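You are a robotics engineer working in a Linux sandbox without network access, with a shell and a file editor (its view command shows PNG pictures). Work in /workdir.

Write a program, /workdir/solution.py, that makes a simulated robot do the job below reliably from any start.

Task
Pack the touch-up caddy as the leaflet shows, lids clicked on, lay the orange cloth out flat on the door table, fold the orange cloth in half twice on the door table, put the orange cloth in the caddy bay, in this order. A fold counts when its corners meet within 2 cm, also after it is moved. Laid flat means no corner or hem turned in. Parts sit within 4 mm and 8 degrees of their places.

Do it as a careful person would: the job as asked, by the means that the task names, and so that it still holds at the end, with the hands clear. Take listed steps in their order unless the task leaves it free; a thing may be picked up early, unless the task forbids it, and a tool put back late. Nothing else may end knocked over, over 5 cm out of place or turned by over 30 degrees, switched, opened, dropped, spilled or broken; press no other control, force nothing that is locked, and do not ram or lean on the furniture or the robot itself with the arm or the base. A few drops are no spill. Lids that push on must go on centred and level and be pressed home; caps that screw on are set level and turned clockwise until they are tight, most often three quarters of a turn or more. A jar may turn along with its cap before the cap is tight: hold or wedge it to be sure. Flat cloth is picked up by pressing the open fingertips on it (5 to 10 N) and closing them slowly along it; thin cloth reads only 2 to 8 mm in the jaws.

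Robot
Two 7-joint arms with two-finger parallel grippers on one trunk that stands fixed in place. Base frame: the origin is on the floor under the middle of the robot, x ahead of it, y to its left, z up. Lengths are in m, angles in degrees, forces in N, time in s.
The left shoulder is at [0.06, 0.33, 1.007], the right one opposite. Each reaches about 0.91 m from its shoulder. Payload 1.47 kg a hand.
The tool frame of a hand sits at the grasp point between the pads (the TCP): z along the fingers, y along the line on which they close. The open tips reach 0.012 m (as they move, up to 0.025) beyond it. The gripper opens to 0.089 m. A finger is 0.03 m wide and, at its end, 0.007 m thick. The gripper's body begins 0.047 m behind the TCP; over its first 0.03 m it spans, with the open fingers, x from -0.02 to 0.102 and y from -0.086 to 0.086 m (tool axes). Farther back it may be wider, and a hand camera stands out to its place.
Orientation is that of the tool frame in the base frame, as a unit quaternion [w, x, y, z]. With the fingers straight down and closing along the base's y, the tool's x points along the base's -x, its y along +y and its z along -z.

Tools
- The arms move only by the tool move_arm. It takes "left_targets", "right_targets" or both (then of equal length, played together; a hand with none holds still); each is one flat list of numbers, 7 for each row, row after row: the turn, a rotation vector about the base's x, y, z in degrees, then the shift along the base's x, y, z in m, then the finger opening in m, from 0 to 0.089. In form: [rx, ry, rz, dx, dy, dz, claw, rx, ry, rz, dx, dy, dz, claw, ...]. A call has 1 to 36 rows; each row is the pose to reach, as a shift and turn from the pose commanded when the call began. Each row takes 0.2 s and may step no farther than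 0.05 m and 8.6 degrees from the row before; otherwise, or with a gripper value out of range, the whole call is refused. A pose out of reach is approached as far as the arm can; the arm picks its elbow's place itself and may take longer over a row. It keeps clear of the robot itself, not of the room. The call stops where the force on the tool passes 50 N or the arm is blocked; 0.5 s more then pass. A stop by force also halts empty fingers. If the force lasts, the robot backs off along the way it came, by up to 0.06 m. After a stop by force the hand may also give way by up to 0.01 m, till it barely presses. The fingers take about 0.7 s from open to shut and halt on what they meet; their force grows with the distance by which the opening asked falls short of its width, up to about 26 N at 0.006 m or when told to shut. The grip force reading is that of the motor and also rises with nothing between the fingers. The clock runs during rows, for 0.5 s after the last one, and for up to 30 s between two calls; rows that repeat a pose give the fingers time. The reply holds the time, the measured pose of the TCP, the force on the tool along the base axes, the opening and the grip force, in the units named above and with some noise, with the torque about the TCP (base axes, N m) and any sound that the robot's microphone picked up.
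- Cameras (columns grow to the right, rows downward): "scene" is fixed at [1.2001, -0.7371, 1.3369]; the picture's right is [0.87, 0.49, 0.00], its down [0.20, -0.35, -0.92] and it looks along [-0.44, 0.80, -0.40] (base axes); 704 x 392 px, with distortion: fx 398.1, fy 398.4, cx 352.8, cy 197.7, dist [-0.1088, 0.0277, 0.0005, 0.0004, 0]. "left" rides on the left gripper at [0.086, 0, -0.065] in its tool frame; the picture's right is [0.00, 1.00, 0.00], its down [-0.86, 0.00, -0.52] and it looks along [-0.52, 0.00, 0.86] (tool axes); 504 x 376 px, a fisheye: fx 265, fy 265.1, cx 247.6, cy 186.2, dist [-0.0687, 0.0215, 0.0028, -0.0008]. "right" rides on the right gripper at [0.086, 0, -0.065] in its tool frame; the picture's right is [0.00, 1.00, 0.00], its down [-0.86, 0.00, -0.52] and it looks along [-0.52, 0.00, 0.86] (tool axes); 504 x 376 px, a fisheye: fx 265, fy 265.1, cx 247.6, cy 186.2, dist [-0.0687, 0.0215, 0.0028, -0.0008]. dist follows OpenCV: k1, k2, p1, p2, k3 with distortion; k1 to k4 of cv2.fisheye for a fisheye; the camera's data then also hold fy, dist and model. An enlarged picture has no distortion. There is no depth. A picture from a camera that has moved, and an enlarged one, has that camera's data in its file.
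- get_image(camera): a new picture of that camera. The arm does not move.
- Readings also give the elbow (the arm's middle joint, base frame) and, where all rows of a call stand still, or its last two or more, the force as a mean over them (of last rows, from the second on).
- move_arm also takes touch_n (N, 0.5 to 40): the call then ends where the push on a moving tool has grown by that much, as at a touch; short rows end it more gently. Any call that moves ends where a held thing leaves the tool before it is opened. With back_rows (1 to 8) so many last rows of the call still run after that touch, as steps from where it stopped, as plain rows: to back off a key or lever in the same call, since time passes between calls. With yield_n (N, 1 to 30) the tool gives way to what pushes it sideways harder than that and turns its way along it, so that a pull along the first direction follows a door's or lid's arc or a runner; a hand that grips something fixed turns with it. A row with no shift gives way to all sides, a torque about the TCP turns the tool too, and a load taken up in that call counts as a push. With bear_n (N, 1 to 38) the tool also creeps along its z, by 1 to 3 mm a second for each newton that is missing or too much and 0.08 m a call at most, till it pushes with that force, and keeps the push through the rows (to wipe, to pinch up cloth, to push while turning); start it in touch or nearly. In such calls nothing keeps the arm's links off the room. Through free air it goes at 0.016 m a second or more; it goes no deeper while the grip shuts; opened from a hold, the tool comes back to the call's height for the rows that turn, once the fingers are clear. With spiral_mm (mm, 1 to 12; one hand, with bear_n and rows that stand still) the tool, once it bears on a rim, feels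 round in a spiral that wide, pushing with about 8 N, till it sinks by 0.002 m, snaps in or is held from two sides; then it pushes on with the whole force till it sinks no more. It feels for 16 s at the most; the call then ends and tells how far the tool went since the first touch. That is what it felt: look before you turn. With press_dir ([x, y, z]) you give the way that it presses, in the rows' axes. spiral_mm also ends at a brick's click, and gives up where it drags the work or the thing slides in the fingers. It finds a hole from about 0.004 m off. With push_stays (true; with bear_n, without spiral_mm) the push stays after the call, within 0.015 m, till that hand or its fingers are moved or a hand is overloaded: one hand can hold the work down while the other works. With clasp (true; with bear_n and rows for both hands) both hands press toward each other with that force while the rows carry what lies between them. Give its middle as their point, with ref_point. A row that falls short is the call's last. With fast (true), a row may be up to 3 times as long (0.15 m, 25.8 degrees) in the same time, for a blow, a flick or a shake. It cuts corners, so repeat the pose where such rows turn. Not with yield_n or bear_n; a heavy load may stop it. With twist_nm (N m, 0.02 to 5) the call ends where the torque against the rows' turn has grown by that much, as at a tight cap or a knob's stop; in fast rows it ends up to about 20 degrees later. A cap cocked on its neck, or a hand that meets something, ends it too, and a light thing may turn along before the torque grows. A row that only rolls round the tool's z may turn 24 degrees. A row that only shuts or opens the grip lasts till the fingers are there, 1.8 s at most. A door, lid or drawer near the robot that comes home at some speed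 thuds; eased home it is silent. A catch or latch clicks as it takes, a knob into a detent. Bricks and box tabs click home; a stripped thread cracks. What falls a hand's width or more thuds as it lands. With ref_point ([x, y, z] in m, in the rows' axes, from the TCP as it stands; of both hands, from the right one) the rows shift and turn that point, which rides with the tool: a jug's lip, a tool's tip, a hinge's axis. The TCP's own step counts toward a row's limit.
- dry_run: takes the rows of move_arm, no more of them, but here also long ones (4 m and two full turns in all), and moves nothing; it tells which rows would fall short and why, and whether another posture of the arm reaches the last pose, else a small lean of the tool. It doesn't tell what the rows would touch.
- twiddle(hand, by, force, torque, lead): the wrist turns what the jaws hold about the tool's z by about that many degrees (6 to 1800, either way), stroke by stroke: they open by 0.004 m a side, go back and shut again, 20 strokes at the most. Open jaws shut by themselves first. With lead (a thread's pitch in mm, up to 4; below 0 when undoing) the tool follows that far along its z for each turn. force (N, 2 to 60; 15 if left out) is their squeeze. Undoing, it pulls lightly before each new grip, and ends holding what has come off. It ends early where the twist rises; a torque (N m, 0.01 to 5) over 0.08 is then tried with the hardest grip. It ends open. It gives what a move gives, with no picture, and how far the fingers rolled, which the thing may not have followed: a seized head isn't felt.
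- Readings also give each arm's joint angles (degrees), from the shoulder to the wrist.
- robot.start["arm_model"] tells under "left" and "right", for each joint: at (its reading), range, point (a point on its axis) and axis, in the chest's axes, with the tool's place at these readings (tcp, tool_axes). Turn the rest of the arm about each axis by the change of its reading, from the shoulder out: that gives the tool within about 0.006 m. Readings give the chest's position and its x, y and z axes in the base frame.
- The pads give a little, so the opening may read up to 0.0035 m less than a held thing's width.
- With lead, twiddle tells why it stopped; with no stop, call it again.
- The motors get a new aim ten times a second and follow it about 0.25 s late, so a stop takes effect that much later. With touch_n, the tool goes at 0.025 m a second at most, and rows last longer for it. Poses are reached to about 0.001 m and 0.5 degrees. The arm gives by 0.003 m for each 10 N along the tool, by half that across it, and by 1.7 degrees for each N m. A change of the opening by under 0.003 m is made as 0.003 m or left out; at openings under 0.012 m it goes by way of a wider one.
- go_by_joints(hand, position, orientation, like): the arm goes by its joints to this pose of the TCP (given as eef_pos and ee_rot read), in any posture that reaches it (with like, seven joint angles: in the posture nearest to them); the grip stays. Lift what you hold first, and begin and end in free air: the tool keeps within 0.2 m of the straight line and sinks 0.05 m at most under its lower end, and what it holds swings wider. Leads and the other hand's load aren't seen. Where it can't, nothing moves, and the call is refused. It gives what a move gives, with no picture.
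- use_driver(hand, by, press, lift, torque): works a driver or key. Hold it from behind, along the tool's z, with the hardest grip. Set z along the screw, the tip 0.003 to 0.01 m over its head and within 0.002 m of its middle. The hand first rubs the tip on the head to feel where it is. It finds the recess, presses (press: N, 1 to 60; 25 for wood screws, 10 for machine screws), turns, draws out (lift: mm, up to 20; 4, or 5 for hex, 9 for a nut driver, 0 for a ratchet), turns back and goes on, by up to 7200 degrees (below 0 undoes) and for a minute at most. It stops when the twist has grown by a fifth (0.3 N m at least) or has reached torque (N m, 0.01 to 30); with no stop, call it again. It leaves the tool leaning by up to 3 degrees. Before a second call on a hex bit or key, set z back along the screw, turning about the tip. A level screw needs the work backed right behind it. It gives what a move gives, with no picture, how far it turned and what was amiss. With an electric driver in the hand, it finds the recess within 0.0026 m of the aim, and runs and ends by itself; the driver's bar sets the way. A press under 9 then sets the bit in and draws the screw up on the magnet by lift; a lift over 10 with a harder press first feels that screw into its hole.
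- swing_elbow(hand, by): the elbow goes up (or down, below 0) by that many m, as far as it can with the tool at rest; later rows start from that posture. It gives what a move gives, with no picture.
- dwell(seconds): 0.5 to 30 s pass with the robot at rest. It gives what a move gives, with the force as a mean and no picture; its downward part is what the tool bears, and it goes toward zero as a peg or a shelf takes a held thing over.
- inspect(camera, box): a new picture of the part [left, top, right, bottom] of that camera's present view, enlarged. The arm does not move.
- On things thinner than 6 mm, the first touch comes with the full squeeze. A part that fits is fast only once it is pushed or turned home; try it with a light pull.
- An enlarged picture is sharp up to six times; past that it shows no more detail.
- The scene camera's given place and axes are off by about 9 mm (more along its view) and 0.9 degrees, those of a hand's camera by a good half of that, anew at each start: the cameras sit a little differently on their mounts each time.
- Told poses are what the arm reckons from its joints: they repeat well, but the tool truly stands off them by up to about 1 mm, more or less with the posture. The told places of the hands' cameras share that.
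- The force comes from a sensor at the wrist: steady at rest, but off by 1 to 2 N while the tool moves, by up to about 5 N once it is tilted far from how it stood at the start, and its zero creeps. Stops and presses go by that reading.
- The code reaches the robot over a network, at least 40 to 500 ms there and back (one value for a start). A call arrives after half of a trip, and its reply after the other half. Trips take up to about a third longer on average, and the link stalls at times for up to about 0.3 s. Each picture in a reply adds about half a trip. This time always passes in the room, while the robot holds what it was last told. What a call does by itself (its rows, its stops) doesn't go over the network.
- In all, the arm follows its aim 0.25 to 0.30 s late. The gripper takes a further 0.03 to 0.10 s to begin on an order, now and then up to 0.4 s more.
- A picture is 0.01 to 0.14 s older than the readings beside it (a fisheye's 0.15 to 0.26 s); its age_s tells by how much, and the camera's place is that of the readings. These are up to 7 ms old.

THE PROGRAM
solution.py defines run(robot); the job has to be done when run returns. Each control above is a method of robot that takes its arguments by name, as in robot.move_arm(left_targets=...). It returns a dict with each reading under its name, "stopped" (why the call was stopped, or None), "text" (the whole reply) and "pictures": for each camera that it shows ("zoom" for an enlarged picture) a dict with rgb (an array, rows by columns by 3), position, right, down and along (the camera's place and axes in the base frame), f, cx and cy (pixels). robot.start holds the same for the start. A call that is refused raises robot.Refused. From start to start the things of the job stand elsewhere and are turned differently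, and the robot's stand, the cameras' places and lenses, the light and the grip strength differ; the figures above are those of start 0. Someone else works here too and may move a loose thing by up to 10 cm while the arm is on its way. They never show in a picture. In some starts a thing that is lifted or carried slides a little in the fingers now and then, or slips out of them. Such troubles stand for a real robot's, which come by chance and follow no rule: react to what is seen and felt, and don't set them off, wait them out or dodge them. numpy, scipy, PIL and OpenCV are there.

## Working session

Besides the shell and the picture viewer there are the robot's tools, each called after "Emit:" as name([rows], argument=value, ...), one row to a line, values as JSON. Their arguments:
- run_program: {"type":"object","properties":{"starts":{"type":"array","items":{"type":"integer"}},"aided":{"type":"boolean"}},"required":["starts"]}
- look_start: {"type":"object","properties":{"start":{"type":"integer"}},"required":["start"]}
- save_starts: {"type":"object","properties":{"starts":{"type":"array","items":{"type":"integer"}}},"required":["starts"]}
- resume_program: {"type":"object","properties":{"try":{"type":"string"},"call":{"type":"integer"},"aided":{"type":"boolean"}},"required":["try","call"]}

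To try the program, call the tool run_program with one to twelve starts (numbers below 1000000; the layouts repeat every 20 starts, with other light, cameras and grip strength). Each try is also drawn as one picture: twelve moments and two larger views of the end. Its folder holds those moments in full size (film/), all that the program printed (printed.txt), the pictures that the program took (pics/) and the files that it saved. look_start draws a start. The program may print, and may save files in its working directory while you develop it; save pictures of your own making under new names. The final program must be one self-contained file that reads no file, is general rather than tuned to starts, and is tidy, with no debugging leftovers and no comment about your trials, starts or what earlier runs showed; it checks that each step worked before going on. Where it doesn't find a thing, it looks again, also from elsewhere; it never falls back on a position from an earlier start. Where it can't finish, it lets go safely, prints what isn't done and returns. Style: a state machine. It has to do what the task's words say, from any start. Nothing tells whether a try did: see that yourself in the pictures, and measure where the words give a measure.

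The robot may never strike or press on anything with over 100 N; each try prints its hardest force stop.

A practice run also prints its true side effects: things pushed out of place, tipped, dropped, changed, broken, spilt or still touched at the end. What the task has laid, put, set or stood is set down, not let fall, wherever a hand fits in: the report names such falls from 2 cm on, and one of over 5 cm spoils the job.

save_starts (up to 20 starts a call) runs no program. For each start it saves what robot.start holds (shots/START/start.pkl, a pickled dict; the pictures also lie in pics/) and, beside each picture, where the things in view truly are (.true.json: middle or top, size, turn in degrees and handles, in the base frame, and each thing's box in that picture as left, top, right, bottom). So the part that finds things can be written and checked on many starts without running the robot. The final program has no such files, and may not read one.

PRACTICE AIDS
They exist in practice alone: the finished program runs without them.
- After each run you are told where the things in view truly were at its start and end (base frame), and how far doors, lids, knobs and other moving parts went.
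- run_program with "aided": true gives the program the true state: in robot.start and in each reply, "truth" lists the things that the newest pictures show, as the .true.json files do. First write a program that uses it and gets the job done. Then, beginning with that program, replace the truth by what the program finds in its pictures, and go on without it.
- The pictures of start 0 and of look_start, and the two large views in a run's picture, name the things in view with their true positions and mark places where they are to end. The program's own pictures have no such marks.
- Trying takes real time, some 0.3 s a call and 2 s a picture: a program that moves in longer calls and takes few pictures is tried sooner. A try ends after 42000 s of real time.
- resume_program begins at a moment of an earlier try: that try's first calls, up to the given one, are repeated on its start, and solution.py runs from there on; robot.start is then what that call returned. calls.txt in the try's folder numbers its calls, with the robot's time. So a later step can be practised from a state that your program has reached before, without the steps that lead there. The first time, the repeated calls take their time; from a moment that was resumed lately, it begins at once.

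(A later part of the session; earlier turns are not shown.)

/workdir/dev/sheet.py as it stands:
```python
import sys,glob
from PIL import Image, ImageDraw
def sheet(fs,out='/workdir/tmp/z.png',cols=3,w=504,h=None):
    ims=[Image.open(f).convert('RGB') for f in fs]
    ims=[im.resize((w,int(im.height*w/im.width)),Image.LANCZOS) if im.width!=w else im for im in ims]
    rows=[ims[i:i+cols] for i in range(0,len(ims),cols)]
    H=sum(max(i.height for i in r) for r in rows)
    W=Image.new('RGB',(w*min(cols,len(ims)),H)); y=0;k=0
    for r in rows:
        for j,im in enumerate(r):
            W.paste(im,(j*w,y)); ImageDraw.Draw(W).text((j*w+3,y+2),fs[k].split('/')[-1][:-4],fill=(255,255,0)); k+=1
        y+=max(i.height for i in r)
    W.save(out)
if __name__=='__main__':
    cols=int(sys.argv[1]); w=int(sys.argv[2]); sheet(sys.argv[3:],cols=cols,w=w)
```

```bash
cd /workdir; cat src/c_strays.py; grep -n "ERROR" -A12 runs/034_start206/log.txt | cut -c1-200 | head -30
```

```text
# ---------------------------------------------------------------- parts in any pose

# Outlines as rows of (radius, height, shade from there on), round the axis that points to the part's top or along a stick.
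PROFILES = {STICK: [(0, 0, 0), (0.008, 0, 0), (0.008, 0.048, 0), (0, 0.048, 0)],
            JAR: [(0, 0, 0), (0.0175, 0, 0), (0.0175, 0.036, 0), (0.0155, 0.036, 'white'), (0.0155, 0.043, 'white'), (0.0125, 0.043, 0), (0, 0.043, 0)],
            LID: [(0, 0, 0), (0.0185, 0, 0), (0.0185, 0.012, 0), (0, 0.012, 0)],
            MARKER: [(0, 0, 'blue'), (0.007, 0, 'blue'), (0.007, 0.048, 0), (0.0075, 0.048, 0), (0.0075, 0.072, 0), (0, 0.072, 0)]}
FLANK_SHADES = {**SHADES, 'white': ((-0.22, -0.3, -0.1), (-0.1, -0.15, 0.9)), 'sage': ((-0.46, 0.0, -0.7), (-0.19, 0.16, 0.3)),
                'walnut': ((0.15, -0.05, -1.3), (0.36, 0.27, -0.3))}   # a part's sides mirror the wood and lie in the shade
SURE = 90                                            # least score of a part that is really there
SETTLES = {STICK: 24, JAR: 16, LID: 24, MARKER: 2}   # greatest slant from which a part settles as it should when it is let go


def shades_of(kind, colour):
    return {row[2] or colour for row in PROFILES[kind]}


def surface(kind, count):
    """Evenly strewn points of a part's surface about its middle, their normals, their shades (0: its own colour) and the area of each."""
    corners = np.array([row[:2] for row in PROFILES[kind]]) - (0, PROFILES[kind][-1][1] / 2)
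    fine = np.linspace(0, len(corners) - 1, 600, endpoint=False)
    radius, height = (np.interp(fine, range(len(corners)), axis) for axis in corners.T)
    steps = np.diff(corners, axis=0)[fine.astype(int)]
    area = np.cumsum(2 * np.pi * radius * length(steps) * fine[1])
    picks = np.searchsorted(area, (np.arange(count) + 0.5) / count * area[-1])
    outward, slope = along(137.5 * np.arange(count)), unit(steps[picks])
    shades = np.array([PROFILES[kind][int(i)][2] for i in fine[picks]], object)
    return at(radius[picks, None] * outward, height[picks]), at(slope[:, 1:] * outward, -slope[:, 0]), shades, area[-1] / count


def frames(axes):
    """Matrices whose rows are two directions across each axis, and the axis."""
    across = unit(np.cross(axes, (0.3, 0.5, -0.8)))
    return np.stack([across, np.cross(axes, across), axes], -2)


@dataclass(eq=False)
class Stray:
    """A part that may lie or lean in any way."""

    kind: Kind
    colour: str
    middle: np.ndarray
    axis: np.ndarray
    score: float

    def cloud(self):
        return self.middle + surface(self.kind, 400)[0] @ frames(self.axis)

    @property
    def slant(self):
        """By how many degrees it differs from standing as it should."""
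        rise = np.degrees(np.arcsin(self.axis[2]))
        return 90 - rise if self.kind.round else abs(rise)

    def as_part(self):
        """The part itself if it stands as it should, else the box in which it lies."""
        kind, cloud = self.kind, self.cloud()
        if self.slant > 30:
            kind = Kind(kind.name, np.ptp(cloud[:, :2] @ along(heading(self.axis))), kind.width, np.ptp(cloud[:, 2]), 0.0045, RACK_TOP, RACK_TOP, RACK_TOP)
        return Part(kind, self.colour, at(self.middle, 0 if kind.round else wrap(heading(self.axis) - 90, 180)), self.middle[2] - kind.height / 2)


class Sighting:
    """Several views of a patch, with how much each pixel speaks for each shade."""

    def __init__(self, views, wood, rack, known):
        self.views, self.rack, self.maps = views, rack, []
        self.chance = np.random.default_rng(0)
        for view in views:
            rgb = view.picture['rgb'].astype(np.float32)
            pixels = np.dstack(np.indices(rgb.shape[:2])[::-1])
            right, down = np.moveaxis((pixels - view.middle) / view.picture['f'], -1, 0)
            blind = (down > 0.13) & (abs(right) > 0.45 - down) | (view.points(pixels, TABLE)[..., 0] < TABLE_NEAR)   # the fingers, the floor
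            speaks = {shade: likeness(rgb, wood, shade, FLANK_SHADES) - 0.5 for shade in SHADES}
            speaks['white'] = 0.47 * speaks['white'] + 0.53 * (likeness(rgb, wood, 'white') - 0.5)   # dust on the table is whitish too
            self.maps.append({shade: np.pad(np.where(blind, -0.2, cv2.GaussianBlur(image, (0, 0), 1.5)), (0, 1), constant_values=-0.2) for shade, image in speaks.items()})
        for y in COLUMNS:
            self.strike(at(placed(rack, rectangle([STRIP_X, y], [0.006, 0.027])), RACK_TOP), SHADES)
        for part in known:
            self.strike(part.cloud(), shades_of(part.kind, part.colour))

    def strike(self, cloud, shades):
        """Makes the pixels of a known thing speak neither for its shades nor against others, which it may hide."""
        for view, maps in zip(self.views, self.maps):
            hull = cv2.convexHull(view.pixels(cloud).round().astype(np.int32))
            for shade, image in maps.items():
                area = cv2.fillPoly(np.zeros(image.shape, np.uint8), [hull], 1) > 0
                image[area] = -0.02 if shade in shades else np.maximum(image[area], -0.1)

    @staticmethod
    def values(image, pixels):
        return image[np.clip(pixels[..., 1] + 0.5, -1, image.shape[0] - 1).astype(int), np.clip(pixels[..., 0] + 0.5, -1, image.shape[1] - 1).astype(int)]

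    def scores(self, kind, colour, poses, count):
        """For poses (middle, axis), the area in square millimetres by which the pictures speak for such a part. Upright faces mirror the wood and count for little."""
        points, normals, shades, area = surface(kind, count)
        turns = frames(unit(poses[:, 3:]))
        points, normals = poses[:, None, :3] + points @ turns, normals @ turns
        weights = np.clip((1.0 if kind is LID else 0.3) + 2 * normals[..., 2], 0.1, 1)
        rise = points[..., 2] - ground(self.rack, points, 0.005)
        total = -1.0 * (rise < -0.002).sum(1) - count * 20 * np.maximum(points[..., 2].min(1) - 0.935, 0)   # it neither sinks in nor floats
        for view, maps in zip(self.views, self.maps):
            rays, pixels = view.position - points, view.pixels(points)
            hidden = (points[..., 2] < RACK_TOP) & (ground(self.rack, points + rays * (RACK_TOP - points[..., 2:]) / rays[..., 2:], 0.0) == RACK_TOP)
            facing = weights * ~hidden * np.maximum((normals * unit(rays)).sum(-1), 0) * ((view.position[2] - RACK_TOP) / rays[..., 2]) ** 2
            for shade in set(shades):
                total += (facing[:, shades == shade] * self.values(maps[shade or colour], pixels[:, shades == shade])).sum(1) * 2 / len(self.views)
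        return total * area * 1e6

    def settled(self, kind, poses):
        """The poses made upright, or level for a stick, and put on the ground."""
        axes = np.tile(UP, (len(poses), 1)) if kind.round else unit(poses[:, 3:] * (1, 1, 0))
        return np.hstack([at(poses, ground(self.rack, poses) + kind.height / 2), axes])

    def refine(self, kind, colour, pose, shake, settled=False):
        """The best pose near this one, by ever smaller random steps."""
        for step in shake * 0.72 ** np.arange(int(np.log(shake / 0.0003) / 0.33)):
            poses = pose + self.chance.normal(size=(70, 6)) * step * np.repeat([1, 2 / max(kind.length, kind.height)], 3)
            poses = self.settled(kind, poses) if settled else np.hstack([poses[:, :3], unit(poses[:, 3:])])
            scores = self.scores(kind, colour, poses, 200)
            pose = poses[scores.argsort()[-5:]].mean(0)
        return Stray(kind, colour, pose[:3], unit(pose[3:]), self.scores(kind, colour, pose[None], 1000)[0])

    def candidates(self, kind, colour, centre, half):
        """Spots that show the part's shades in all the views."""
        grid = np.array(list(product(*(np.arange(c - half, c + half, 0.005) for c in centre[:2]), np.arange(TABLE + 0.01, 0.96, 0.01))))
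        votes = 0
        for view, maps in zip(self.views, self.maps):
            image = np.max([maps[shade] for shade in shades_of(kind, colour)], 0).clip(0)
            votes = votes + self.values(cv2.GaussianBlur(image, (0, 0), kind.width / 4 * view.picture['f'] / (view.position[2] - TABLE)), view.pixels(grid))
        while votes.max() > 0.04 * len(self.views):
            best = grid[votes.argmax()]
            votes[length(grid[:, :2] - best[:2]) < 0.022] = -np.inf
            yield best

    def strewn(self, kind, spots, count):
        """Random poses about each of the spots."""
        axes = unit(self.chance.normal(size=(count * len(spots), 3)) * (1, 1, 0.6))
        middles = np.repeat(spots, count, 0) + self.chance.normal(size=axes.shape) * 0.003
        return np.hstack([middles + axes * self.chance.normal(size=(len(axes), 1)) * PROFILES[kind][-1][1] / 8, axes])

    def find(self, kind, colour, centre, half, homes=(), trust=0.91):
        """Such a part in the patch, or None. Of poses that reach the share `trust` of the best score, those in its seats come first, then one that stands as it should."""
        spots = [spot - kind.width / 3 * UP for spot in islice(self.candidates(kind, colour, centre, half), 8)]
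        if not spots:
            return None
        fits = []
        for _ in range(3):
            poses = self.strewn(kind, spots, 400)
            fits += [self.refine(kind, colour, poses[i], 0.005) for i in self.scores(kind, colour, poses, 80).argsort()[-2:]]
            best = max(fits, key=lambda stray: stray.score)
            fits.append(self.refine(kind, colour, np.r_[best.middle, -best.axis], 0.002))
            spots = [best.middle]
        best = max(fits, key=lambda stray: stray.score)
        best.axis = -best.axis if kind in (LID, STICK) and best.axis[2] < 0 else best.axis
        likely = [Stray(kind, colour, home[:3], home[3:], self.scores(kind, colour, home[None], 1000)[0]) for home in homes]
        likely.append(self.refine(kind, colour, np.r_[best.middle, best.axis], 0.004, True))
        dbg('    find', kind.name, colour, *[(round(s.score), s.middle, round(s.slant)) for s in (best, *likely[::-1])])  #dbg
        best = next((stray for stray in likely if stray.score > trust * max(best.score, 1)), best)
        return best if best.score > SURE * min(len(self.views) / 2, 1) else None


@dataclass
class Hold:
    """A grasp of a stray part, and the tilt of the hand with which it is to be set down."""

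    p: np.ndarray
    R: np.ndarray
    span: float
    opening: float
    axis: np.ndarray   # of the part, once the jaws have lined it up
    last_tilt: float


def jaw_ways(stray, yaw):
    """How level jaws close on a part: its lined-up axis, the span, the opening, the points that they may touch and the change of tilt that rights it; or None."""
    kind, long, closing = stray.kind, PROFILES[stray.kind][-1][1], at(along(yaw + 90), 0)
    skew, high = stray.axis @ closing, 0.004 * (kind is STICK and stray.slant < 45) * UP   # a stick has flat sides
    if abs(skew) < 0.52:
        axis = unit(stray.axis - skew * closing)
        pitch = heading((axis[:2] @ along(yaw), axis[2]))
        line = high + np.outer(np.arange(0.001 - long / 2, long / 2 - 0.007 * (kind is JAR), 0.002), axis)
        return axis, kind.width, kind.width + 0.012 + long * abs(skew), line, wrap(70 - pitch) + 20 if kind.round else wrap(-pitch, 180)
    if abs(skew) > 0.985:
        return np.sign(skew) * closing, long, long + 0.012, high + np.outer(np.arange(-0.005, 0.006, 0.002), at(along(yaw), 0)), 0.0 if stray.slant < 10 else None
    return None


def holds_of(stray, chance):
    """(cost, hold) for all grasps of a stray part. Those that right it cost least, then those that turn it half the way, then those that only move it."""
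    offsets = np.array(list(product(np.arange(-0.04, 0.041, 0.004), np.arange(-0.031, 0.025, 0.002))))
    body, settles = stray.cloud() - stray.middle, SETTLES[stray.kind]
    for yaw in wrap(heading(stray.axis) + np.arange(0, 360, 15) - WRIST_MIDDLE) + WRIST_MIDDLE:
        way = jaw_ways(stray, yaw) if abs(yaw - WRIST_MIDDLE) < 160 else None
        for tilt in range(-24, 61 if yaw < 60 else 43, 6) if way else ():
            axis, span, opening, line, turn = way
            last, cost = tilt, 200.0
            if turn is not None:
                aim, slack = (turn, settles) if abs(turn) < 135 else (turn - 90 * np.sign(turn), 8)
                wanted = np.clip(tilt + aim - np.clip(aim, -slack / 2, slack / 2), -24, 72 if yaw < 60 else 42)
                if abs(tilt + aim - wanted) <= slack:
                    last, cost = wanted, 0.4 * abs(tilt + turn - wanted)
            cost += 700 * (opening - span) + 0.5 * max(last - 45, 0) + 0.1 * max(-tilt - 6, 0) + 0.05 * abs(tilt) + 0.02 * abs(yaw - WRIST_MIDDLE) + chance.normal()
            R, tips = tool(yaw, tilt), at(offsets[:, :1] * along(yaw), offsets[:, 1])
            x, _, z = np.moveaxis((line - tips[:, None]) @ R, -1, 0)
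            touching = (abs(x) < HALF_FINGER - 0.002) & (z < -0.001) & (z > -0.028)
            places, hand = tips - tip_length(span) * R[:, 2], hand_points(span, False) @ R.T
            spare = np.min([places @ up + (hand @ up).min() - (body @ up).min() for up in (UP, R @ tool(0, last)[2])], 0)
            for i in np.flatnonzero((touching.sum(1) > (1 if stray.kind is LID else 3)) & (z.min(1) > -0.055) & (spare > 0.002)):
                worth = 1.2 * min(touching[i].sum(), 9) + 400 * min(spare[i], 0.006) - 150 * length(line[touching[i]].mean(0)) - 100 * length(tips[i])
                yield cost - worth, Hold(stray.middle + places[i], R, span, opening, axis, last)


def plan_hold(arm, stray, rack, cloud, chance):
    """The best grasp of a stray part for which the hand has room, or None."""
    inside = (cloud - stray.middle) @ frames(stray.axis).T
    cloud = near(cloud[(length(inside[:, :2]) > stray.kind.width / 2 + 0.002) | (abs(inside[:, 2]) > PROFILES[stray.kind][-1][1] / 2 + 0.002)], stray.middle, 0.35)
    for _, hold in sorted(holds_of(stray, chance), key=lambda choice: choice[0]):
        if arm.reaches(hold.p, hold.R) and clearance(hold.p, hold.R, hold.opening, cloud) > 0.0015:
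            hand = hold.p + hand_points(hold.span) @ hold.R.T
            if (hand[:, 2] > ground(rack, hand) + 0.001).all():
                return hold
    return None
21:ERROR    state = state()
22-  File "solution.py", line 1552, in slide
23-    rig.swing(arm, *rest, self.job.RIGHT_POSTURE)
24-    ~~~~~~~~~^^^^^^^^^^^^^^^^^^^^^^^^^^^^^^^^^^^^
25-  File "solution.py", line 211, in swing
26-    return self.read(self.robot.go_by_joints(hand=arm.side, position=[float(v) for v in p], orientation=[w, x, y, z], like=like))
27-                     ~~~~~~~~~~~~~~~~~~~~~~~^^^^^^^^^^^^^^^^^^^^^^^^^^^^^^^^^^^^^^^^^^^^^^^^^^^^^^^^^^^^^^^^^^^^^^^^^^^^^^^^^^^^
30-           ~~~~~~~~~~~~^^
33-Refused: it found no way there; nothing moved
```

```bash
cd /workdir; cat src/c_parts.py; sed -n 1,20p runs/034_start206/log.txt | cut -c1-250; sed -n 33,45p runs/034_start206/log.txt | cut -c1-250; grep -n "slide" runs/034_start206/joints.txt | cut -c1-220 | head -20
```

```text
# ---------------------------------------------------------------- the parts

# The least and the greatest tints of each shade on a part's top, against those of the bare wood.
SHADES = {'white': ((-0.22, -0.3, 0.15), (-0.14, -0.21, 0.9)), 'sage': ((-0.46, 0.0, -0.3), (-0.33, 0.08, 0.25)),
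          'walnut': ((0.15, -0.03, -0.9), (0.28, 0.18, -0.35)), 'black': ((-0.22, -0.32, -1.8), (-0.11, -0.19, -0.35)),
          'blue': ((-0.8, -0.9, -1.0), (-0.2, -0.42, 0.2))}
PAINTS = 'white', 'sage', 'walnut'


@dataclass(frozen=True)
class Kind:
    name: str
    length: float
    width: float
    height: float
    grip: float      # height of the fingertips over the part's foot
    mouth: float     # z of the foot as it enters its seat
    entered: float   # z of the foot when it is surely in
    home: float      # z of the foot when it is home

    @property
    def round(self):
        return self.length == self.width

    def rims(self):
        return circle(0, self.width / 2, 36) if self.round else rectangle(np.zeros(2), [self.width / 2, self.length / 2])

    def depth(self, xy):
        """How far points of the part's own frame lie inside its outline."""
        if self.round:
            return self.width / 2 - np.linalg.norm(xy, axis=-1)
        return (np.array([self.width, self.length]) / 2 - abs(xy)).min(-1)


STICK = Kind('stick', 0.048, 0.014, 0.014, 0.0045, RACK_TOP, 0.902, 0.898)
JAR = Kind('jar', 0.035, 0.035, 0.043, 0.0215, RACK_TOP, 0.896, BAY_FLOOR)
LID = Kind('lid', 0.037, 0.037, 0.012, 0.002, 0.928, 0.925, 0.920)
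MARKER = Kind('marker', 0.015, 0.015, 0.072, 0.053, RACK_TOP, 0.896, BAY_FLOOR)
JAR_NECK = circle(0, 0.0163, 36)


@dataclass(eq=False)
class Part:
    kind: Kind
    colour: str
    pose: np.ndarray
    foot: float

    @property
    def top(self):
        return self.foot + self.kind.height

    def cloud(self):
        rim = self.kind.rims()[:, :2]
        if not self.kind.round:
            rim = np.vstack([rim, np.array([(a, b) for a in (-0.5, 0.5) for b in (-0.5, 0.5)]) * [self.kind.width, self.kind.length]])
        return np.vstack([at(placed(self.pose, rim), z) for z in np.linspace(self.top, self.foot, 2 + int(self.kind.height / 0.006))])


def ground(rack, xy, play=None):
    """Height of what a loose part stands on. With a play, the rack's holes, that much wider, and its slots count as well."""
    x, y = np.moveaxis(own(rack, xy), -1, 0)
    holes = play is not None and (np.hypot(x, wrap(y, PITCH)) < 0.0185 + play) | (np.hypot(x, y - MARKER_Y) < 0.008 + play)
    slots = play is not None and (abs(x - SLOT_X) < 0.009) & (abs(wrap(y, PITCH)) < 0.026)
    return np.select([(abs(y) > 0.116) | (abs(x + 0.085) > 0.145), (x < -0.025) | holes, slots], [TABLE, BAY_FLOOR, STICK.home], RACK_TOP)[()]


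def wood_tint(view, rack):
    spots = np.array([[(x, y) for x in np.linspace(-0.22, 0.05, 40)] for y in np.linspace(-0.14, 0.14, 40)])
    colours = view.colours(at(placed(rack, spots), BAY_FLOOR)).reshape(-1, 3)
    return np.median(tints(colours[colours[:, 0] > 30]), 0)


def likeness(rgb, wood, colour, shades=SHADES):
    """From 0 to 1: how well pixels match a shade."""
    tint = tints(rgb) - wood
    miss = (((tint - np.clip(tint, *shades[colour])) / (0.07, 0.1, 0.25)) ** 2).sum(-1)
    if colour == 'walnut':   # is redder than wood in the shade
        miss += (np.minimum(tint[..., 0] - 0.6 * tint[..., 1] - 0.11, 0) / 0.05) ** 2
    return 1 / (1 + miss ** 2).astype(np.float32)


def spot_part(view, wood, kind, colour, centre, half, z, known=()):
    """Pose of the best match for the top of such a part, at height z within the patch and not on a known part, or None."""
    plan = Map(view, centre, np.add(half, 0.032), z, 0.002)
    like = likeness(plan.rgb, wood, colour)
    if kind is JAR:
        white = likeness(plan.rgb, wood, 'white')
        like = (like >= np.max([likeness(plan.rgb, wood, paint) for paint in PAINTS], 0)).astype(np.float32)
    free = (abs(plan.grid - centre[:2]) < half).all(-1)
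    pixels = view.pixels(at(plan.grid, z))
    for part in known:
        free &= part.kind.depth(own(part.pose, view.points(pixels, part.top))) < -0.003
    offsets = -plan.cell * np.moveaxis(np.indices((33, 33)) - 16, 0, -1)

    def mean(image, area):
        return cv2.filter2D(image, -1, area.astype(np.float32) / area.sum())

    best = 0.52, None
    for yaw in [0] if kind.round else range(-90, 90, 6):
        depth = kind.depth(turned(offsets, -yaw))
        around = abs(depth + 0.004) < 0.002
        if kind is JAR:
            score = np.minimum(mean(like, depth > 0.01), mean(white, abs(depth - 0.0027) < 0.001)) - 0.7 * mean(white, around)
        else:
            score = mean(like, depth > 0.001) - mean(like, around)
        score = np.where(free, score, 0)
        if score.max() > best[0]:
            best = score.max(), np.array([*plan.grid.reshape(-1, 2)[score.argmax()], yaw])
    spot_part.score = best[0]  #dbg
    return best[1]


def measure_part(view, mount, part):
    """Exact pose of a part from a view straight above it."""
    return fit_rims([view.picture], mount, JAR_NECK if part.kind is JAR else part.kind.rims(), part.pose, part.top, (0.003, 0.0015))[0]


def read_strips(view, wood, rack):
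    """The paint that the colour strip of each column asks for."""
    spots = np.array([[(STRIP_X, y + d) for d in np.linspace(-0.015, 0.015, 9)] for y in COLUMNS])
    colours = view.colours(at(placed(rack, spots), RACK_TOP))
    return max(permutations(PAINTS), key=lambda paints: sum(likeness(c, wood, paint).mean() for c, paint in zip(colours, paints)))


# ---------------------------------------------------------------- how to take a part

@dataclass
class Transfer:
    part: Part
    turn: float       # of the tool against the part
    tilt: float
    shift: float      # of the fingers along the tool's x
    span: float       # of the part between the fingers
    take_yaw: float = 0.0   # of the tool
    leave_yaw: float = 0.0
    room: float = -1.0
    merit: float = -np.inf

    @property
    def opening(self):
        return self.span + (0.014 if self.part.kind.round else 0.007)

    def hand(self, xy, foot, yaw):
        R = tool(yaw, self.tilt)
        tips = at(xy[:2] + self.shift * along(yaw), foot + self.part.kind.grip + HALF_FINGER * R[2, 0])
        return tips - tip_length(self.span) * R[:, 2], R


def caddy_cloud(rack):
    walls = [BAY_MIDDLE + (BAY_HALF + grown) * np.array(side) for grown in (0, 0.006)
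             for s in np.linspace(-1, 1, 60) for side in ((s, -1), (s, 1), (-1, s), (1, s))]
    walls += [(x, y) for x in np.arange(-0.025, 0.061, 0.003) for y in (-0.116, 0.116)]
    walls += [(0.06, y) for y in np.arange(-0.116, 0.116, 0.003)]
    return np.vstack([at(placed(rack, walls), z) for z in (RACK_TOP, RACK_TOP - 0.008)])


def near(cloud, xy, radius):
    return np.vstack([cloud[np.linalg.norm(cloud[:, :2] - xy[:2], axis=1) < radius], np.zeros(3)])


class Relief:
    """The heights of the table and of what stands on it, each widened by a margin."""

    CELL, HALF = 0.002, 0.5

    def __init__(self, rack, cloud):
        self.corner = rack[:2] - self.HALF
        count = int(2 * self.HALF / self.CELL)
        grid = self.corner + self.CELL * np.moveaxis(np.indices((count, count)), 0, -1)
        heights = np.where(grid[..., 0] > TABLE_NEAR - 0.01, ground(rack, grid), 0.0)
        np.maximum.at(heights, self.cells(cloud), cloud[:, 2])
        self.heights = cv2.dilate(heights, cv2.getStructuringElement(cv2.MORPH_ELLIPSE, (7, 7)))

    def cells(self, points):
        return tuple(np.moveaxis(np.clip((points[..., :2] - self.corner) / self.CELL + 0.5, 0, 2 * self.HALF / self.CELL - 1).astype(int), -1, 0))

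    def lift(self, points):
        """How far a body has to rise for its points to be above everything."""
        return (self.heights[self.cells(points)] - points[..., 2]).max(-1)


def hand_points(opening, with_joint=True):
    """Points of the fingers, the gripper's body, the wrist and its joint in the tool's frame."""
    fingers = [(x, side * (opening / 2 + thick * (0.0075 + 0.5 * behind)), tip_length(opening) - behind)
               for x, side, thick, behind in product((-0.014, 0, 0.014), (-1, 1), (0, 1), np.linspace(0, 0.055, 6))]
    across = np.linspace(-0.086, 0.086, 10)
    body = [*product(np.linspace(-0.025, 0.105, 8), across, [-0.047]), *product([-0.05], across, np.linspace(-0.075, -0.25, 10))]
    return np.array(fingers + body + list(product([-0.12], 0.7 * across, (-0.22, -0.25, -0.28))) * with_joint)


def plan_carry(relief, points, start, end, gate, margin):
    """Poses that take a body with these points of the tool's frame from one pose to another, low and around the tall things.

    The way may bend near its start, and at the gate. The hand does its turning where it is the least tilted."""
    first, change = angles(start[1]), angles(end[1]) - angles(start[1])
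    asides = [[]] + [[start[0][:2] + far * along(angle)] for far, angle in product((0.03, 0.06), range(0, 360, 30))]
    routes = []
    for aside, gates in product(asides, ([], [gate])):
        corners = np.array([start[0][:2], *aside, *gates, end[0][:2]])
        run = np.r_[0, np.cumsum(length(np.diff(corners, axis=0)) + 1e-6)]
        shares = np.linspace(0, 1, 2 + int(max(run[-1] / 0.015, abs(change * (1, 2)).max() / 7.5)))
        places = at(np.stack([np.interp(shares * run[-1], run, axis) for axis in corners.T], 1), 0.0)
        turns = np.array([tool(*first + change * (share, share ** 2 if change[1] > 0 else share * (2 - share))) for share in shares])
        body = places[:, None] + points @ turns.transpose(0, 2, 1)
        places[:, 2] = maximum_filter1d(relief.lift(body), 3) + margin
        cost = ((places[:, 2] + body[..., 2].min(1) - TABLE + 0.02) ** 2).mean() * (run[-1] + 0.015) * (0.85 if gates else 1)
        routes.append((cost, list(zip(places, turns))))
    return min(routes, key=lambda route: route[0])[1]


def plan_set_down(arm, relief, rack, load, opening, tilt):
    """The pose that has a held part, given by points of the tool's frame, on open ground within easy reach, in the bay or else beside it; or None."""
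    grid = np.array(list(product(np.arange(-0.205, -0.04, 0.01), np.arange(-0.085, 0.22, 0.01))))
    spots, floors = placed(rack, grid), ground(rack, placed(rack, grid))
    best = -np.inf, None
    for yaw in range(-45, 61 if tilt > 40 else 121, 15):
        R = tool(yaw, tilt)
        part = load @ R.T
        foot = at(part.mean(0), part[:, 2].min())
        places = at(spots, floors) - foot
        room = sum(np.cumprod([relief.lift(at(spots[:, None] + part[::3, :2] - foot[:2] + margin * unit(part[::3, :2] - foot[:2]), floors[:, None])) < 0.001
                               for margin in (0, 0.008, 0.016, 0.024, 0.032)], 0))
        fits = (room > 1) & (relief.lift(places[:, None] + hand_points(opening) @ R.T) < -0.0005)
        merits = room - 12 * length(places - arm.p) - 18 * length(places - arm.shoulder) - 2.0 * (floors < BAY_FLOOR) - abs(yaw - angles(arm.R)[0]) / 150
        for i in np.flatnonzero(fits & (merits > best[0])):
            if merits[i] > best[0] and arm.reaches(places[i], R, 0.615):
                best = merits[i], (places[i], R)
    return best[1]


def plan_transfer(arm, part, goal, cloud):
    """The grasp that has room around the fingers and lets the arm reach both the part and its goal (x, y, yaw)."""
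    kind, cloud = part.kind, near(cloud, part.pose, 0.16)
    best = Transfer(part, 0, 0, 0, 0)

    def yaws(way, pose, foot):
        options = np.arange(-75.0, 106, 15) if kind.round else [wrap(pose[2] + way.turn, 180) + k for k in (0, 180)]
        return [yaw for yaw in options if -75 <= yaw <= 115 and arm.reaches(*way.hand(pose, foot, yaw))]

    for turn, span in [(0, kind.length)] if kind.round else [(0, kind.length), (90, kind.width)]:
        for tilt, shift in product(range(0, 40, 3), [0.0] if kind.round else np.arange(-0.012, 0.0181, 0.003)):
            way = Transfer(part, turn, tilt, shift, span)
            cost = 0.06 * abs(shift - (0 if kind.round else 0.0003 * tilt)) + 3e-5 * tilt
            enough = 0.006 if kind.round else 0.002
            leave_yaws = yaws(way, goal, kind.mouth) if enough - cost > best.merit else []
            for yaw in yaws(way, part.pose, part.foot) if leave_yaws else []:
                room = clearance(*way.hand(part.pose, part.foot, yaw), way.opening, cloud)
                merit = min(room, enough) - cost - 5e-6 * abs(yaw - 10)
                if merit > best.merit:
                    best = Transfer(part, turn, tilt, shift, span, yaw, min(leave_yaws, key=lambda y: abs(y - 10)), room, merit)
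    return best


def plan_nudge(arm, part, goal, cloud):
    """How to slide a hemmed-in part under the shut fingertips to where it can be taken: (hand pose, shift), or None."""
    cloud = near(cloud, part.pose, 0.19)
    presses = []
    for yaw, offset in product(range(-45, 91, 15), product((-0.005, 0, 0.005), repeat=2)):
        lean = arm.least_tilt(part.pose[:2] + 0.02 * along(yaw), part.top, yaw)
        if lean < 36:
            spot = part.pose[:2] + offset + min(0.0015 * lean, HALF_FINGER - 0.002) * along(yaw)
            pose = tip_pose(spot, part.top, yaw, lean, 0)
            presses.append((min(clearance(*pose, 0, cloud), 0.002) - 0.1 * np.linalg.norm(offset) - 3e-5 * lean, pose))
    pose = max(presses, key=lambda press: press[0])[1] if presses else None
    low = cloud[cloud[:, 2] > part.foot + 0.001]
    for distance in (0.015, 0.03) if presses else ():
        choices = []
        for shift in distance * along(np.arange(0, 360, 30)):
            depths = [part.kind.depth(own(part.pose, low[:, :2] - s * shift)).max(initial=-1) for s in (0, 0.5, 1)]
            if max(depths[1:]) < min(depths[0], -0.004) + 0.001 and arm.reaches(pose[0] + at(shift, 0), pose[1]):
                way = plan_transfer(arm, Part(part.kind, part.colour, part.pose + at(shift, 0), part.foot), goal, cloud)
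                choices.append((way.merit - 0.1 * depths[2], way.room, shift))
        if choices and max(choices, key=lambda choice: choice[0])[1] > 0.002:
            return pose, at(max(choices, key=lambda choice: choice[0])[2], 0)
    return None
layout 6 False
> get_ready 0.0
rack [0.654 0.681 0.124] [-0.001 -0.    -0.002  0.004 -0.012 -0.001] 1.0055999999999998
   rack [-0.245 -0.177  0.005] 1.0
loose [('l', 'bl', [0.53, 0.613]), ('l', 'bl', [0.528, 0.749]), ('l', 'bl', [0.53, 0.681]), ('j', 'wh', [0.472, 0.747]), ('j', 'sa', [0.47, 0.613]), ('j', 'wa', [0.47, 0.681]), ('m', 'wa', [0.5, 0.649]), ('s', 'wh', [0.588, 0.681]), ('s', 'sa', [0.59
   rack [0.231 0.535 0.009] 1.0
> note_place 35.3
PACKED ['packing the white stick', 'packing the sage stick', 'packing the walnut stick', 'packing the white jar', 'packing the sage jar', 'packing the walnut jar', 'packing the black lid', 'packing the black lid', 'packing the black lid', 'packing th
stand [0.504 0.077 0.5  ] 0.65 ([0.498, 0.08, 1.013], 93.0)
> find_heap 39.4
SEE 0 find_heap None t 42.2 share 0.205 sides [ 94. 166. 209. 110.] gaps [15. 15. 15. 11.] 0.23 d [ 93.  85. 152.  73. 241. 201.] z [ 1.  6. 40. 42.]
pinch None [([0.691, 0.326], -60, 0, 0.004)]
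one hand [0.722 0.344] 119 18 -90.0
> find_heap 63.4
SEE 1 find_heap one hand t 66.8 share 0.297 sides [214. 165. 218. 141.] gaps [16.  4. 26. 15.] 0.29 d [ 13. 242. 186. 247. 183. 145.] z [4. 0. 1. 1.]
> park 66.8
> check 66.8
stand [0.5   0.081 3.   ] 0.86 ([0.498, 0.08, 1.013], 93.0)
> slide 69.8
gusset 0.0032
Refused: it found no way there; nothing moved

> look_at_cloth 84.1
  elbow right [-134.0, 48.5, 159.3, 129.8, -30.8, 70.8, 31.6]
  -> [9.6, -43.8, -0.3, 131.4, -5.3, 63.0, 10.1]
SEE 2 look_at_cloth one hand t 92.9 share 0.299 sides [198. 145. 223. 149.] gaps [15.  4. 24. 15.] 0.29 d [ 13. 242. 186. 247. 183. 145.] z [4. 0. 1. 1.]
> lay_anew 92.9
pinch None [([0.66, 0.496], -74, 0, 0.002)]
one hand [0.603 0.527] 79 26 45.0
> look_at_cloth 117.9
SEE 3 look_at_cloth one hand t 120.6 share 0.411 sides [204. 181. 403. 253.] gaps [126.  13.  32.  15.] 0.42 d [180. 388. 200. 290.  66. 227.] z [ 3.  7. 10.  0.]
hem 0.03231098884280701
> lay_from_both_hands 120.6
19:73.3 slide ('r', array([ 0.449, -0.048,  0.94 ]), [-38, -52, 77, 154, -37, -10, 92]) 
20:74.8 slide ('r', array([ 0.449, -0.047,  0.94 ]), [-38, -52, 78, 154, -36, -10, 92]) 
21:79.0 slide ('r', array([ 0.866, -0.032,  0.94 ]), [-146, -61, 155, 57, -32, 12, 61]) 
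22:81.1 slide ('r', array([ 0.771, -0.033,  0.995]), [-126, -40, 139, 89, -44, 5, 75]) 
23:84.1 slide ('r', array([ 0.551, -0.187,  1.152]), [-126, 17, 151, 112, -24, 56, 33]) 
```

```bash
cd /workdir; cat tmp/fl.py | head -30; python tmp/fl.py 034 200 210 | cut -c1-170 | head -50; grep -n "def take_overhang" -A28 src_033/g_fold.py | grep -E "slide|scoop|firsts|one_finger|inside" | cut -c1-220; grep -n "def leave_cloth" -A5 src_033/g_fold.py | cut -c1-220
```

```text
import re,sys,numpy as np,pickle
for s in sys.argv[2:]:
    R=f'/workdir/runs/{sys.argv[1]}_start{s}'; print('==',s); O={}
    h=open(R+'/outlines.pkl','rb')
    while True:
        try: d=pickle.load(h); O[d['n']]=d['C']
        except EOFError: break
    on=False; prev=None
    for l in open(R+'/log.txt'):
        if l.startswith('> fold_first'): on=True; print('flat'.ljust(36),((prev-(0,0,.88))*1e3).round().astype(int).tolist())
        if l.startswith('> look_at'): on=False
        m=re.search(r'\[\[.*\]\]',l)
        if l.startswith('SEE'): prev=C=O[int(l.split()[1])]; tag=l.split()[2]
        elif m and l.startswith(('SHOT','NEAR','corner')): C=np.array(eval(m[0])); tag=l[:m.start()][:36]
        else:
            if on and l.startswith('pinch'): print(l.strip())
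            continue
        if on: print(tag.ljust(36),((C-(0,0,.88))*1e3).round().astype(int).tolist())
== 200
flat                                 [[689, 268, 1], [383, 263, 1], [386, -52, 1], [697, -41, 1]]
pinch None [([0.536, 0.25], 91, 0, 0.0021), ([0.542, -0.032], 91, 0, 0.0021)]
SHOT 4 up 0.0021 0.0021              [[693, 374, 18], [693, 377, 20], [390, 300, 19], [396, 295, 17]]
check_first_fold                     [[691, 241, 1], [693, 241, 2], [378, 242, 1], [379, 240, 1]]
NEAR 6 slid                          [[671, 239, 1], [672, 240, 2], [358, 243, 8], [358, 240, -5]]
NEAR 7 scooped                       [[657, 237, 1], [658, 238, 2], [359, 243, 18], [363, 239, 12]]
SHOT 8 drawn 0.0124 0.012            [[532, 240, 1], [533, 240, 2], [301, 242, 138], [302, 238, 132]]
corner [0.54  0.245] [0.533 0.241]   [[532, 240, 1], [533, 240, 2], [380, 243, 156], [380, 239, 149]]
corner [0.533 0.241] [0.534 0.243]   [[532, 240, 1], [533, 240, 2], [517, 240, 74], [504, 237, 67]]
SHOT 11 over 0.0124 0.012            [[534, 234, 1], [534, 233, 7], [529, 243, 32], [515, 239, 25]]
check_second_fold                    [[533, 238, 1], [534, 239, 2], [561, 238, 1], [558, 240, 2]]
flat                                 [[428, 268, 8], [423, -42, 1], [736, -45, 1], [729, 261, 11]]
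pinch None [([0.578, 0.251], 89, 0, 0.0021), ([0.575, -0.033], 89, 0, 0.0021)]
SHOT 19 up 0.0021 0.0021             [[696, 387, 24], [400, 294, 24], [394, 290, 16], [693, 371, 22]]
check_first_fold                     [[698, 236, 10], [402, 226, 2], [378, 241, 1], [694, 238, 1]]
NEAR 21 slid                         [[676, 241, 10], [379, 227, 1], [356, 241, 1], [672, 243, 1]]
NEAR 22 scooped                      [[660, 242, 10], [371, 223, 14], [362, 230, 26], [657, 245, 1]]
SHOT 23 drawn 0.0023 0.0021          [[536, 241, 10], [312, 223, 132], [307, 231, 147], [533, 243, 1]]
corner [0.543 0.242] [0.539 0.244]   [[536, 241, 10], [389, 223, 147], [388, 230, 163], [533, 243, 1]]
corner [0.539 0.244] [0.535 0.244]   [[536, 240, 10], [515, 225, 62], [524, 233, 76], [533, 243, 1]]
SHOT 26 over 0.0023 0.0021           [[537, 241, 9], [519, 225, 19], [528, 233, 33], [534, 243, 1]]
check_second_fold                    [[538, 242, 5], [553, 225, 4], [566, 235, 7], [534, 243, 1]]
NEAR 28 slid                         [[492, 240, 5], [507, 224, 4], [520, 234, 7], [488, 242, 1]]
NEAR 29 scooped                      [[476, 243, 4], [491, 227, 4], [504, 237, 6], [472, 245, 1]]
SHOT 30 lifted 0.0032 0.0888         [[499, 233, 48], [520, 227, 31], [521, 240, 21], [483, 234, 50]]
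SHOT 31 over 0.0032 0.0888           [[618, 99, 47], [612, 78, 31], [625, 78, 21], [617, 115, 51]]
SHOT 32 laid 0.0032 0.0888           [[610, 221, 3], [614, 203, 11], [629, 189, 9], [632, 230, 1]]
check_bay                            [[610, 221, 4], [614, 203, 10], [629, 189, 8], [632, 230, 1]]
== 210
flat                                 [[424, 262, 2], [430, -48, 12], [734, -47, 6], [731, 264, 3]]
pinch None [([0.577, 0.246], 90, 0, 0.0019), ([0.579, -0.038], 90, 0, 0.0019)]
SHOT 8 up 0.0019 0.0019              [[689, 393, 21], [391, 324, 31], [391, 304, 20], [694, 370, 19]]
check_first_fold                     [[695, 242, 2], [385, 234, 14], [378, 241, 1], [694, 241, 1]]
NEAR 10 slid                         [[674, 244, 3], [364, 234, 11], [359, 240, -7], [674, 244, 1]]
NEAR 11 scooped                      [[654, 249, 3], [359, 232, 26], [370, 235, -1], [654, 249, 1]]
SHOT 12 drawn 0.0025 0.0127          [[530, 252, 3], [308, 231, 151], [314, 233, 124], [531, 252, 1]]
corner [0.545 0.241] [0.533 0.251]   [[529, 252, 3], [391, 232, 167], [390, 234, 140], [530, 252, 1]]
corner [0.533 0.251] [0.532 0.252]   [[530, 252, 3], [519, 243, 76], [503, 245, 56], [530, 252, 1]]
SHOT 15 over 0.0025 0.0028           [[529, 252, 6], [527, 244, 36], [512, 245, 16], [530, 252, 1]]
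check_second_fold                    [[530, 252, 2], [557, 247, 1], [542, 247, 19], [530, 252, 1]]
NEAR 17 slid                         [[490, 247, 2], [518, 247, 1], [502, 244, 20], [491, 247, 1]]
NEAR 18 scooped                      [[477, 247, 2], [505, 247, 1], [489, 245, 20], [477, 248, 1]]
SHOT 19 lifted 0.0031 0.0887         [[495, 241, 46], [494, 239, 20], [520, 250, 35], [489, 240, 47]]
SHOT 20 over 0.0031 0.0887           [[622, 92, 47], [618, 87, 19], [630, 68, 36], [626, 99, 51]]
SHOT 21 laid 0.0031 0.0887           [[626, 216, 1], [616, 203, 1], [627, 199, 20], [628, 223, 1]]
check_bay                            [[626, 216, 1], [616, 203, 1], [627, 199, 20], [628, 223, 1]]
392-        One finger presses on the cloth and slides it over the table's edge, the other one closes on it from below."""
403-                return one_finger(first + slid * (edge - first[0]) * along(0), height, R, claw, along(0))
409-        slide = [(0, 0.015), (0, 0.004), (0, -0.001)] + [(slid, -0.001) for slid in np.linspace(0, 1, 2 + int(abs(near[0] + BITE - edge) / 0.008))]
410-        scoop = [(0.001, lean, SCOOP) for lean in range(0, 36, 7)] + [(0.001, 35, claw) for claw in np.linspace(SCOOP, 0.022, 6)]
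411-        scoop += [(0.006, 35, 0.014), (0.009, 35, 0.006)] + [(0.01, 35, 0)] * 3
412-        stopped = move([(*step, 0, SCOOP) for step in slide]); dbg_near(self, 'slid')  #dbg
413-        slide = []  #dbg
414-        stopped = move([(*step, 0, SCOOP) for step in slide] + [(1, *step) for step in scoop])
415-        dbg('scoop', stopped, [(arm.width, arm.force) for arm in ends])  #dbg
416-        dbg_near(self, 'scooped')  #dbg
376:    def leave_cloth(self, arms, way):
377-        """Opens the fingers a little and draws them off the edge that they hold, which they tip over."""
378-        leaving = [(0.004, 0, 0.012), (0.01, 0, 0.018), (0.024, 0.006, 0.018), (0.045, 0.025, 0.018), (0.04, 0.06, 0.018)]
379-        self.rig.move({arm: [(arm.p + at(ahead * way, rise), None, claw) for ahead, rise, claw in leaving] for arm in arms})
380-
381-    def check_first_fold(self):
```

```bash
cd /workdir; for s in 200 202 204 206 209 210 212 216; do echo -n "$s: "; grep -E "^> (fold_first|fold_second|check_second)" runs/034_start$s/log.txt | head -4 | tr '\n' ' '; echo; done; ls runs/034_start210 | head -20; head -5 runs/034_start210/calls.txt | cut -c1-200
```

```text
200: > fold_first 128.0 > fold_second 159.2 > check_second_fold 193.5 > fold_first 351.9 
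202: > fold_first 360.2 > fold_second 387.6 > check_second_fold 415.2 
204: > fold_first 353.8 > fold_second 383.4 > check_second_fold 410.7 
206: > fold_first 199.8 > fold_second 229.3 > check_second_fold 263.7 > fold_first 545.8 
209: > fold_first 529.9 > fold_second 564.5 > check_second_fold 591.5 
210: > fold_first 211.3 > fold_second 240.4 > check_second_fold 266.6 
212: > fold_first 192.2 > fold_second 222.4 > check_second_fold 253.2 
216: > fold_first 272.6 > fold_second 304.6 > check_second_fold 341.7 > fold_first 527.1 
calls.txt
film
film.png
joints.txt
log.txt
outlines.pkl
pics
printed.txt
see00.png
see01.png
see02.png
see03.png
see04.png
see05.png
see06.png
see07.png
see08.png
see09.png
see10.png
see11.png
1 2.0 s move_arm
2 6.2 s go_by_joints
3 10.5 s go_by_joints
4 11.5 s move_arm
5 11.6 s inspect
```

```bash
cd /workdir; python dev/sheet.py 3 420 runs/034_start200/see08.png runs/034_start200/see11.png runs/034_start200/see12.png runs/034_start210/see12.png runs/034_start210/see15.png runs/034_start210/see16.png; grep -n "fold_second" runs/034_start200/joints.txt | head -12 | cut -c1-200; awk '$2>156 && $2<192' runs/034_start200/calls.txt | tr '\n' ';'
```

```text
41:164.6 fold_second ('l', array([0.379, 0.227, 0.935]), [19, -24, -1, 146, -1, 59, 109]) ('r', array([0.38 , 0.105, 0.934]), [30, 16, 27, 104, -8, 62, 149]) 
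42:167.1 fold_second ('l', array([0.356, 0.227, 0.903]), [21, -27, -2, 154, -1, 52, 110]) ('r', array([0.357, 0.105, 0.902]), [31, 16, 27, 110, -9, 55, 152]) 
43:174.6 fold_second ('l', array([0.359, 0.228, 0.908]), [28, -50, -10, 177, -47, 26, 147]) ('r', array([0.359, 0.104, 0.909]), [142, 43, -83, 127, 21, 33, 141]) 
44:177.0 fold_second ('l', array([0.338, 0.227, 0.937]), [37, -59, -11, 174, -37, 43, 142]) ('r', array([0.338, 0.104, 0.936]), [147, 39, -89, 125, 20, 40, 140]) 
45:179.3 fold_second ('l', array([0.304, 0.226, 1.028]), [46, -58, -12, 152, -20, 74, 133]) ('r', array([0.306, 0.105, 1.029]), [151, 29, -99, 110, 18, 66, 137]) 
46:182.7 fold_second ('l', array([0.386, 0.227, 1.043]), [50, -31, -26, 130, -13, 78, 121]) ('r', array([0.386, 0.105, 1.043]), [108, 28, -71, 88, 26, 83, 125]) 
47:187.1 fold_second ('l', array([0.516, 0.225, 0.956]), [36, 36, -39, 76, 21, 110, 87]) ('r', array([0.515, 0.098, 0.956]), [49, 58, -43, 40, 54, 110, 113]) 
48:189.8 fold_second ('l', array([0.528, 0.227, 0.913]), [35, 40, -38, 77, 23, 106, 86]) ('r', array([0.524, 0.102, 0.916]), [48, 62, -41, 37, 54, 108, 114]) 
49:193.5 fold_second ('l', array([0.568, 0.229, 0.972]), [24, 50, -34, 48, 25, 123, 89]) ('r', array([0.561, 0.099, 0.975]), [45, 57, -41, 36, 54, 104, 110]) 
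97:390.3 fold_second ('l', array([0.384, 0.226, 0.936]), [22, -24, -4, 145, -2, 58, 110]) ('r', array([0.381, 0.102, 0.935]), [-66, -38, 104, 102, 39, 72, 117]) 
98:392.8 fold_second ('l', array([0.359, 0.226, 0.903]), [22, -26, -3, 153, -2, 52, 111]) ('r', array([0.359, 0.102, 0.902]), [-62, -39, 104, 108, 41, 67, 117]) 
99:399.1 fold_second ('l', array([0.362, 0.226, 0.908]), [24, -48, -4, 177, -40, 23, 143]) ('r', array([0.362, 0.103, 0.908]), [-38, -43, 97, 127, 21, 32, 141]) 
63 159.2 s move_arm;64 159.5 s inspect;65 160.0 s inspect;66 160.6 s inspect;67 164.6 s move_arm;68 167.1 s move_arm;69 167.5 s inspect;70 168.1 s inspect;71 174.6 s move_arm;72 175.0 s inspect;73 175.6 s inspect;74 177.0 s move_arm;75 179.3 s move_arm;76 179.7 s inspect;77 182.7 s move_arm;78 183.0 s inspect;79 187.1 s move_arm;80 187.5 s inspect;81 189.8 s move_arm;82 190.2 s inspect;
```

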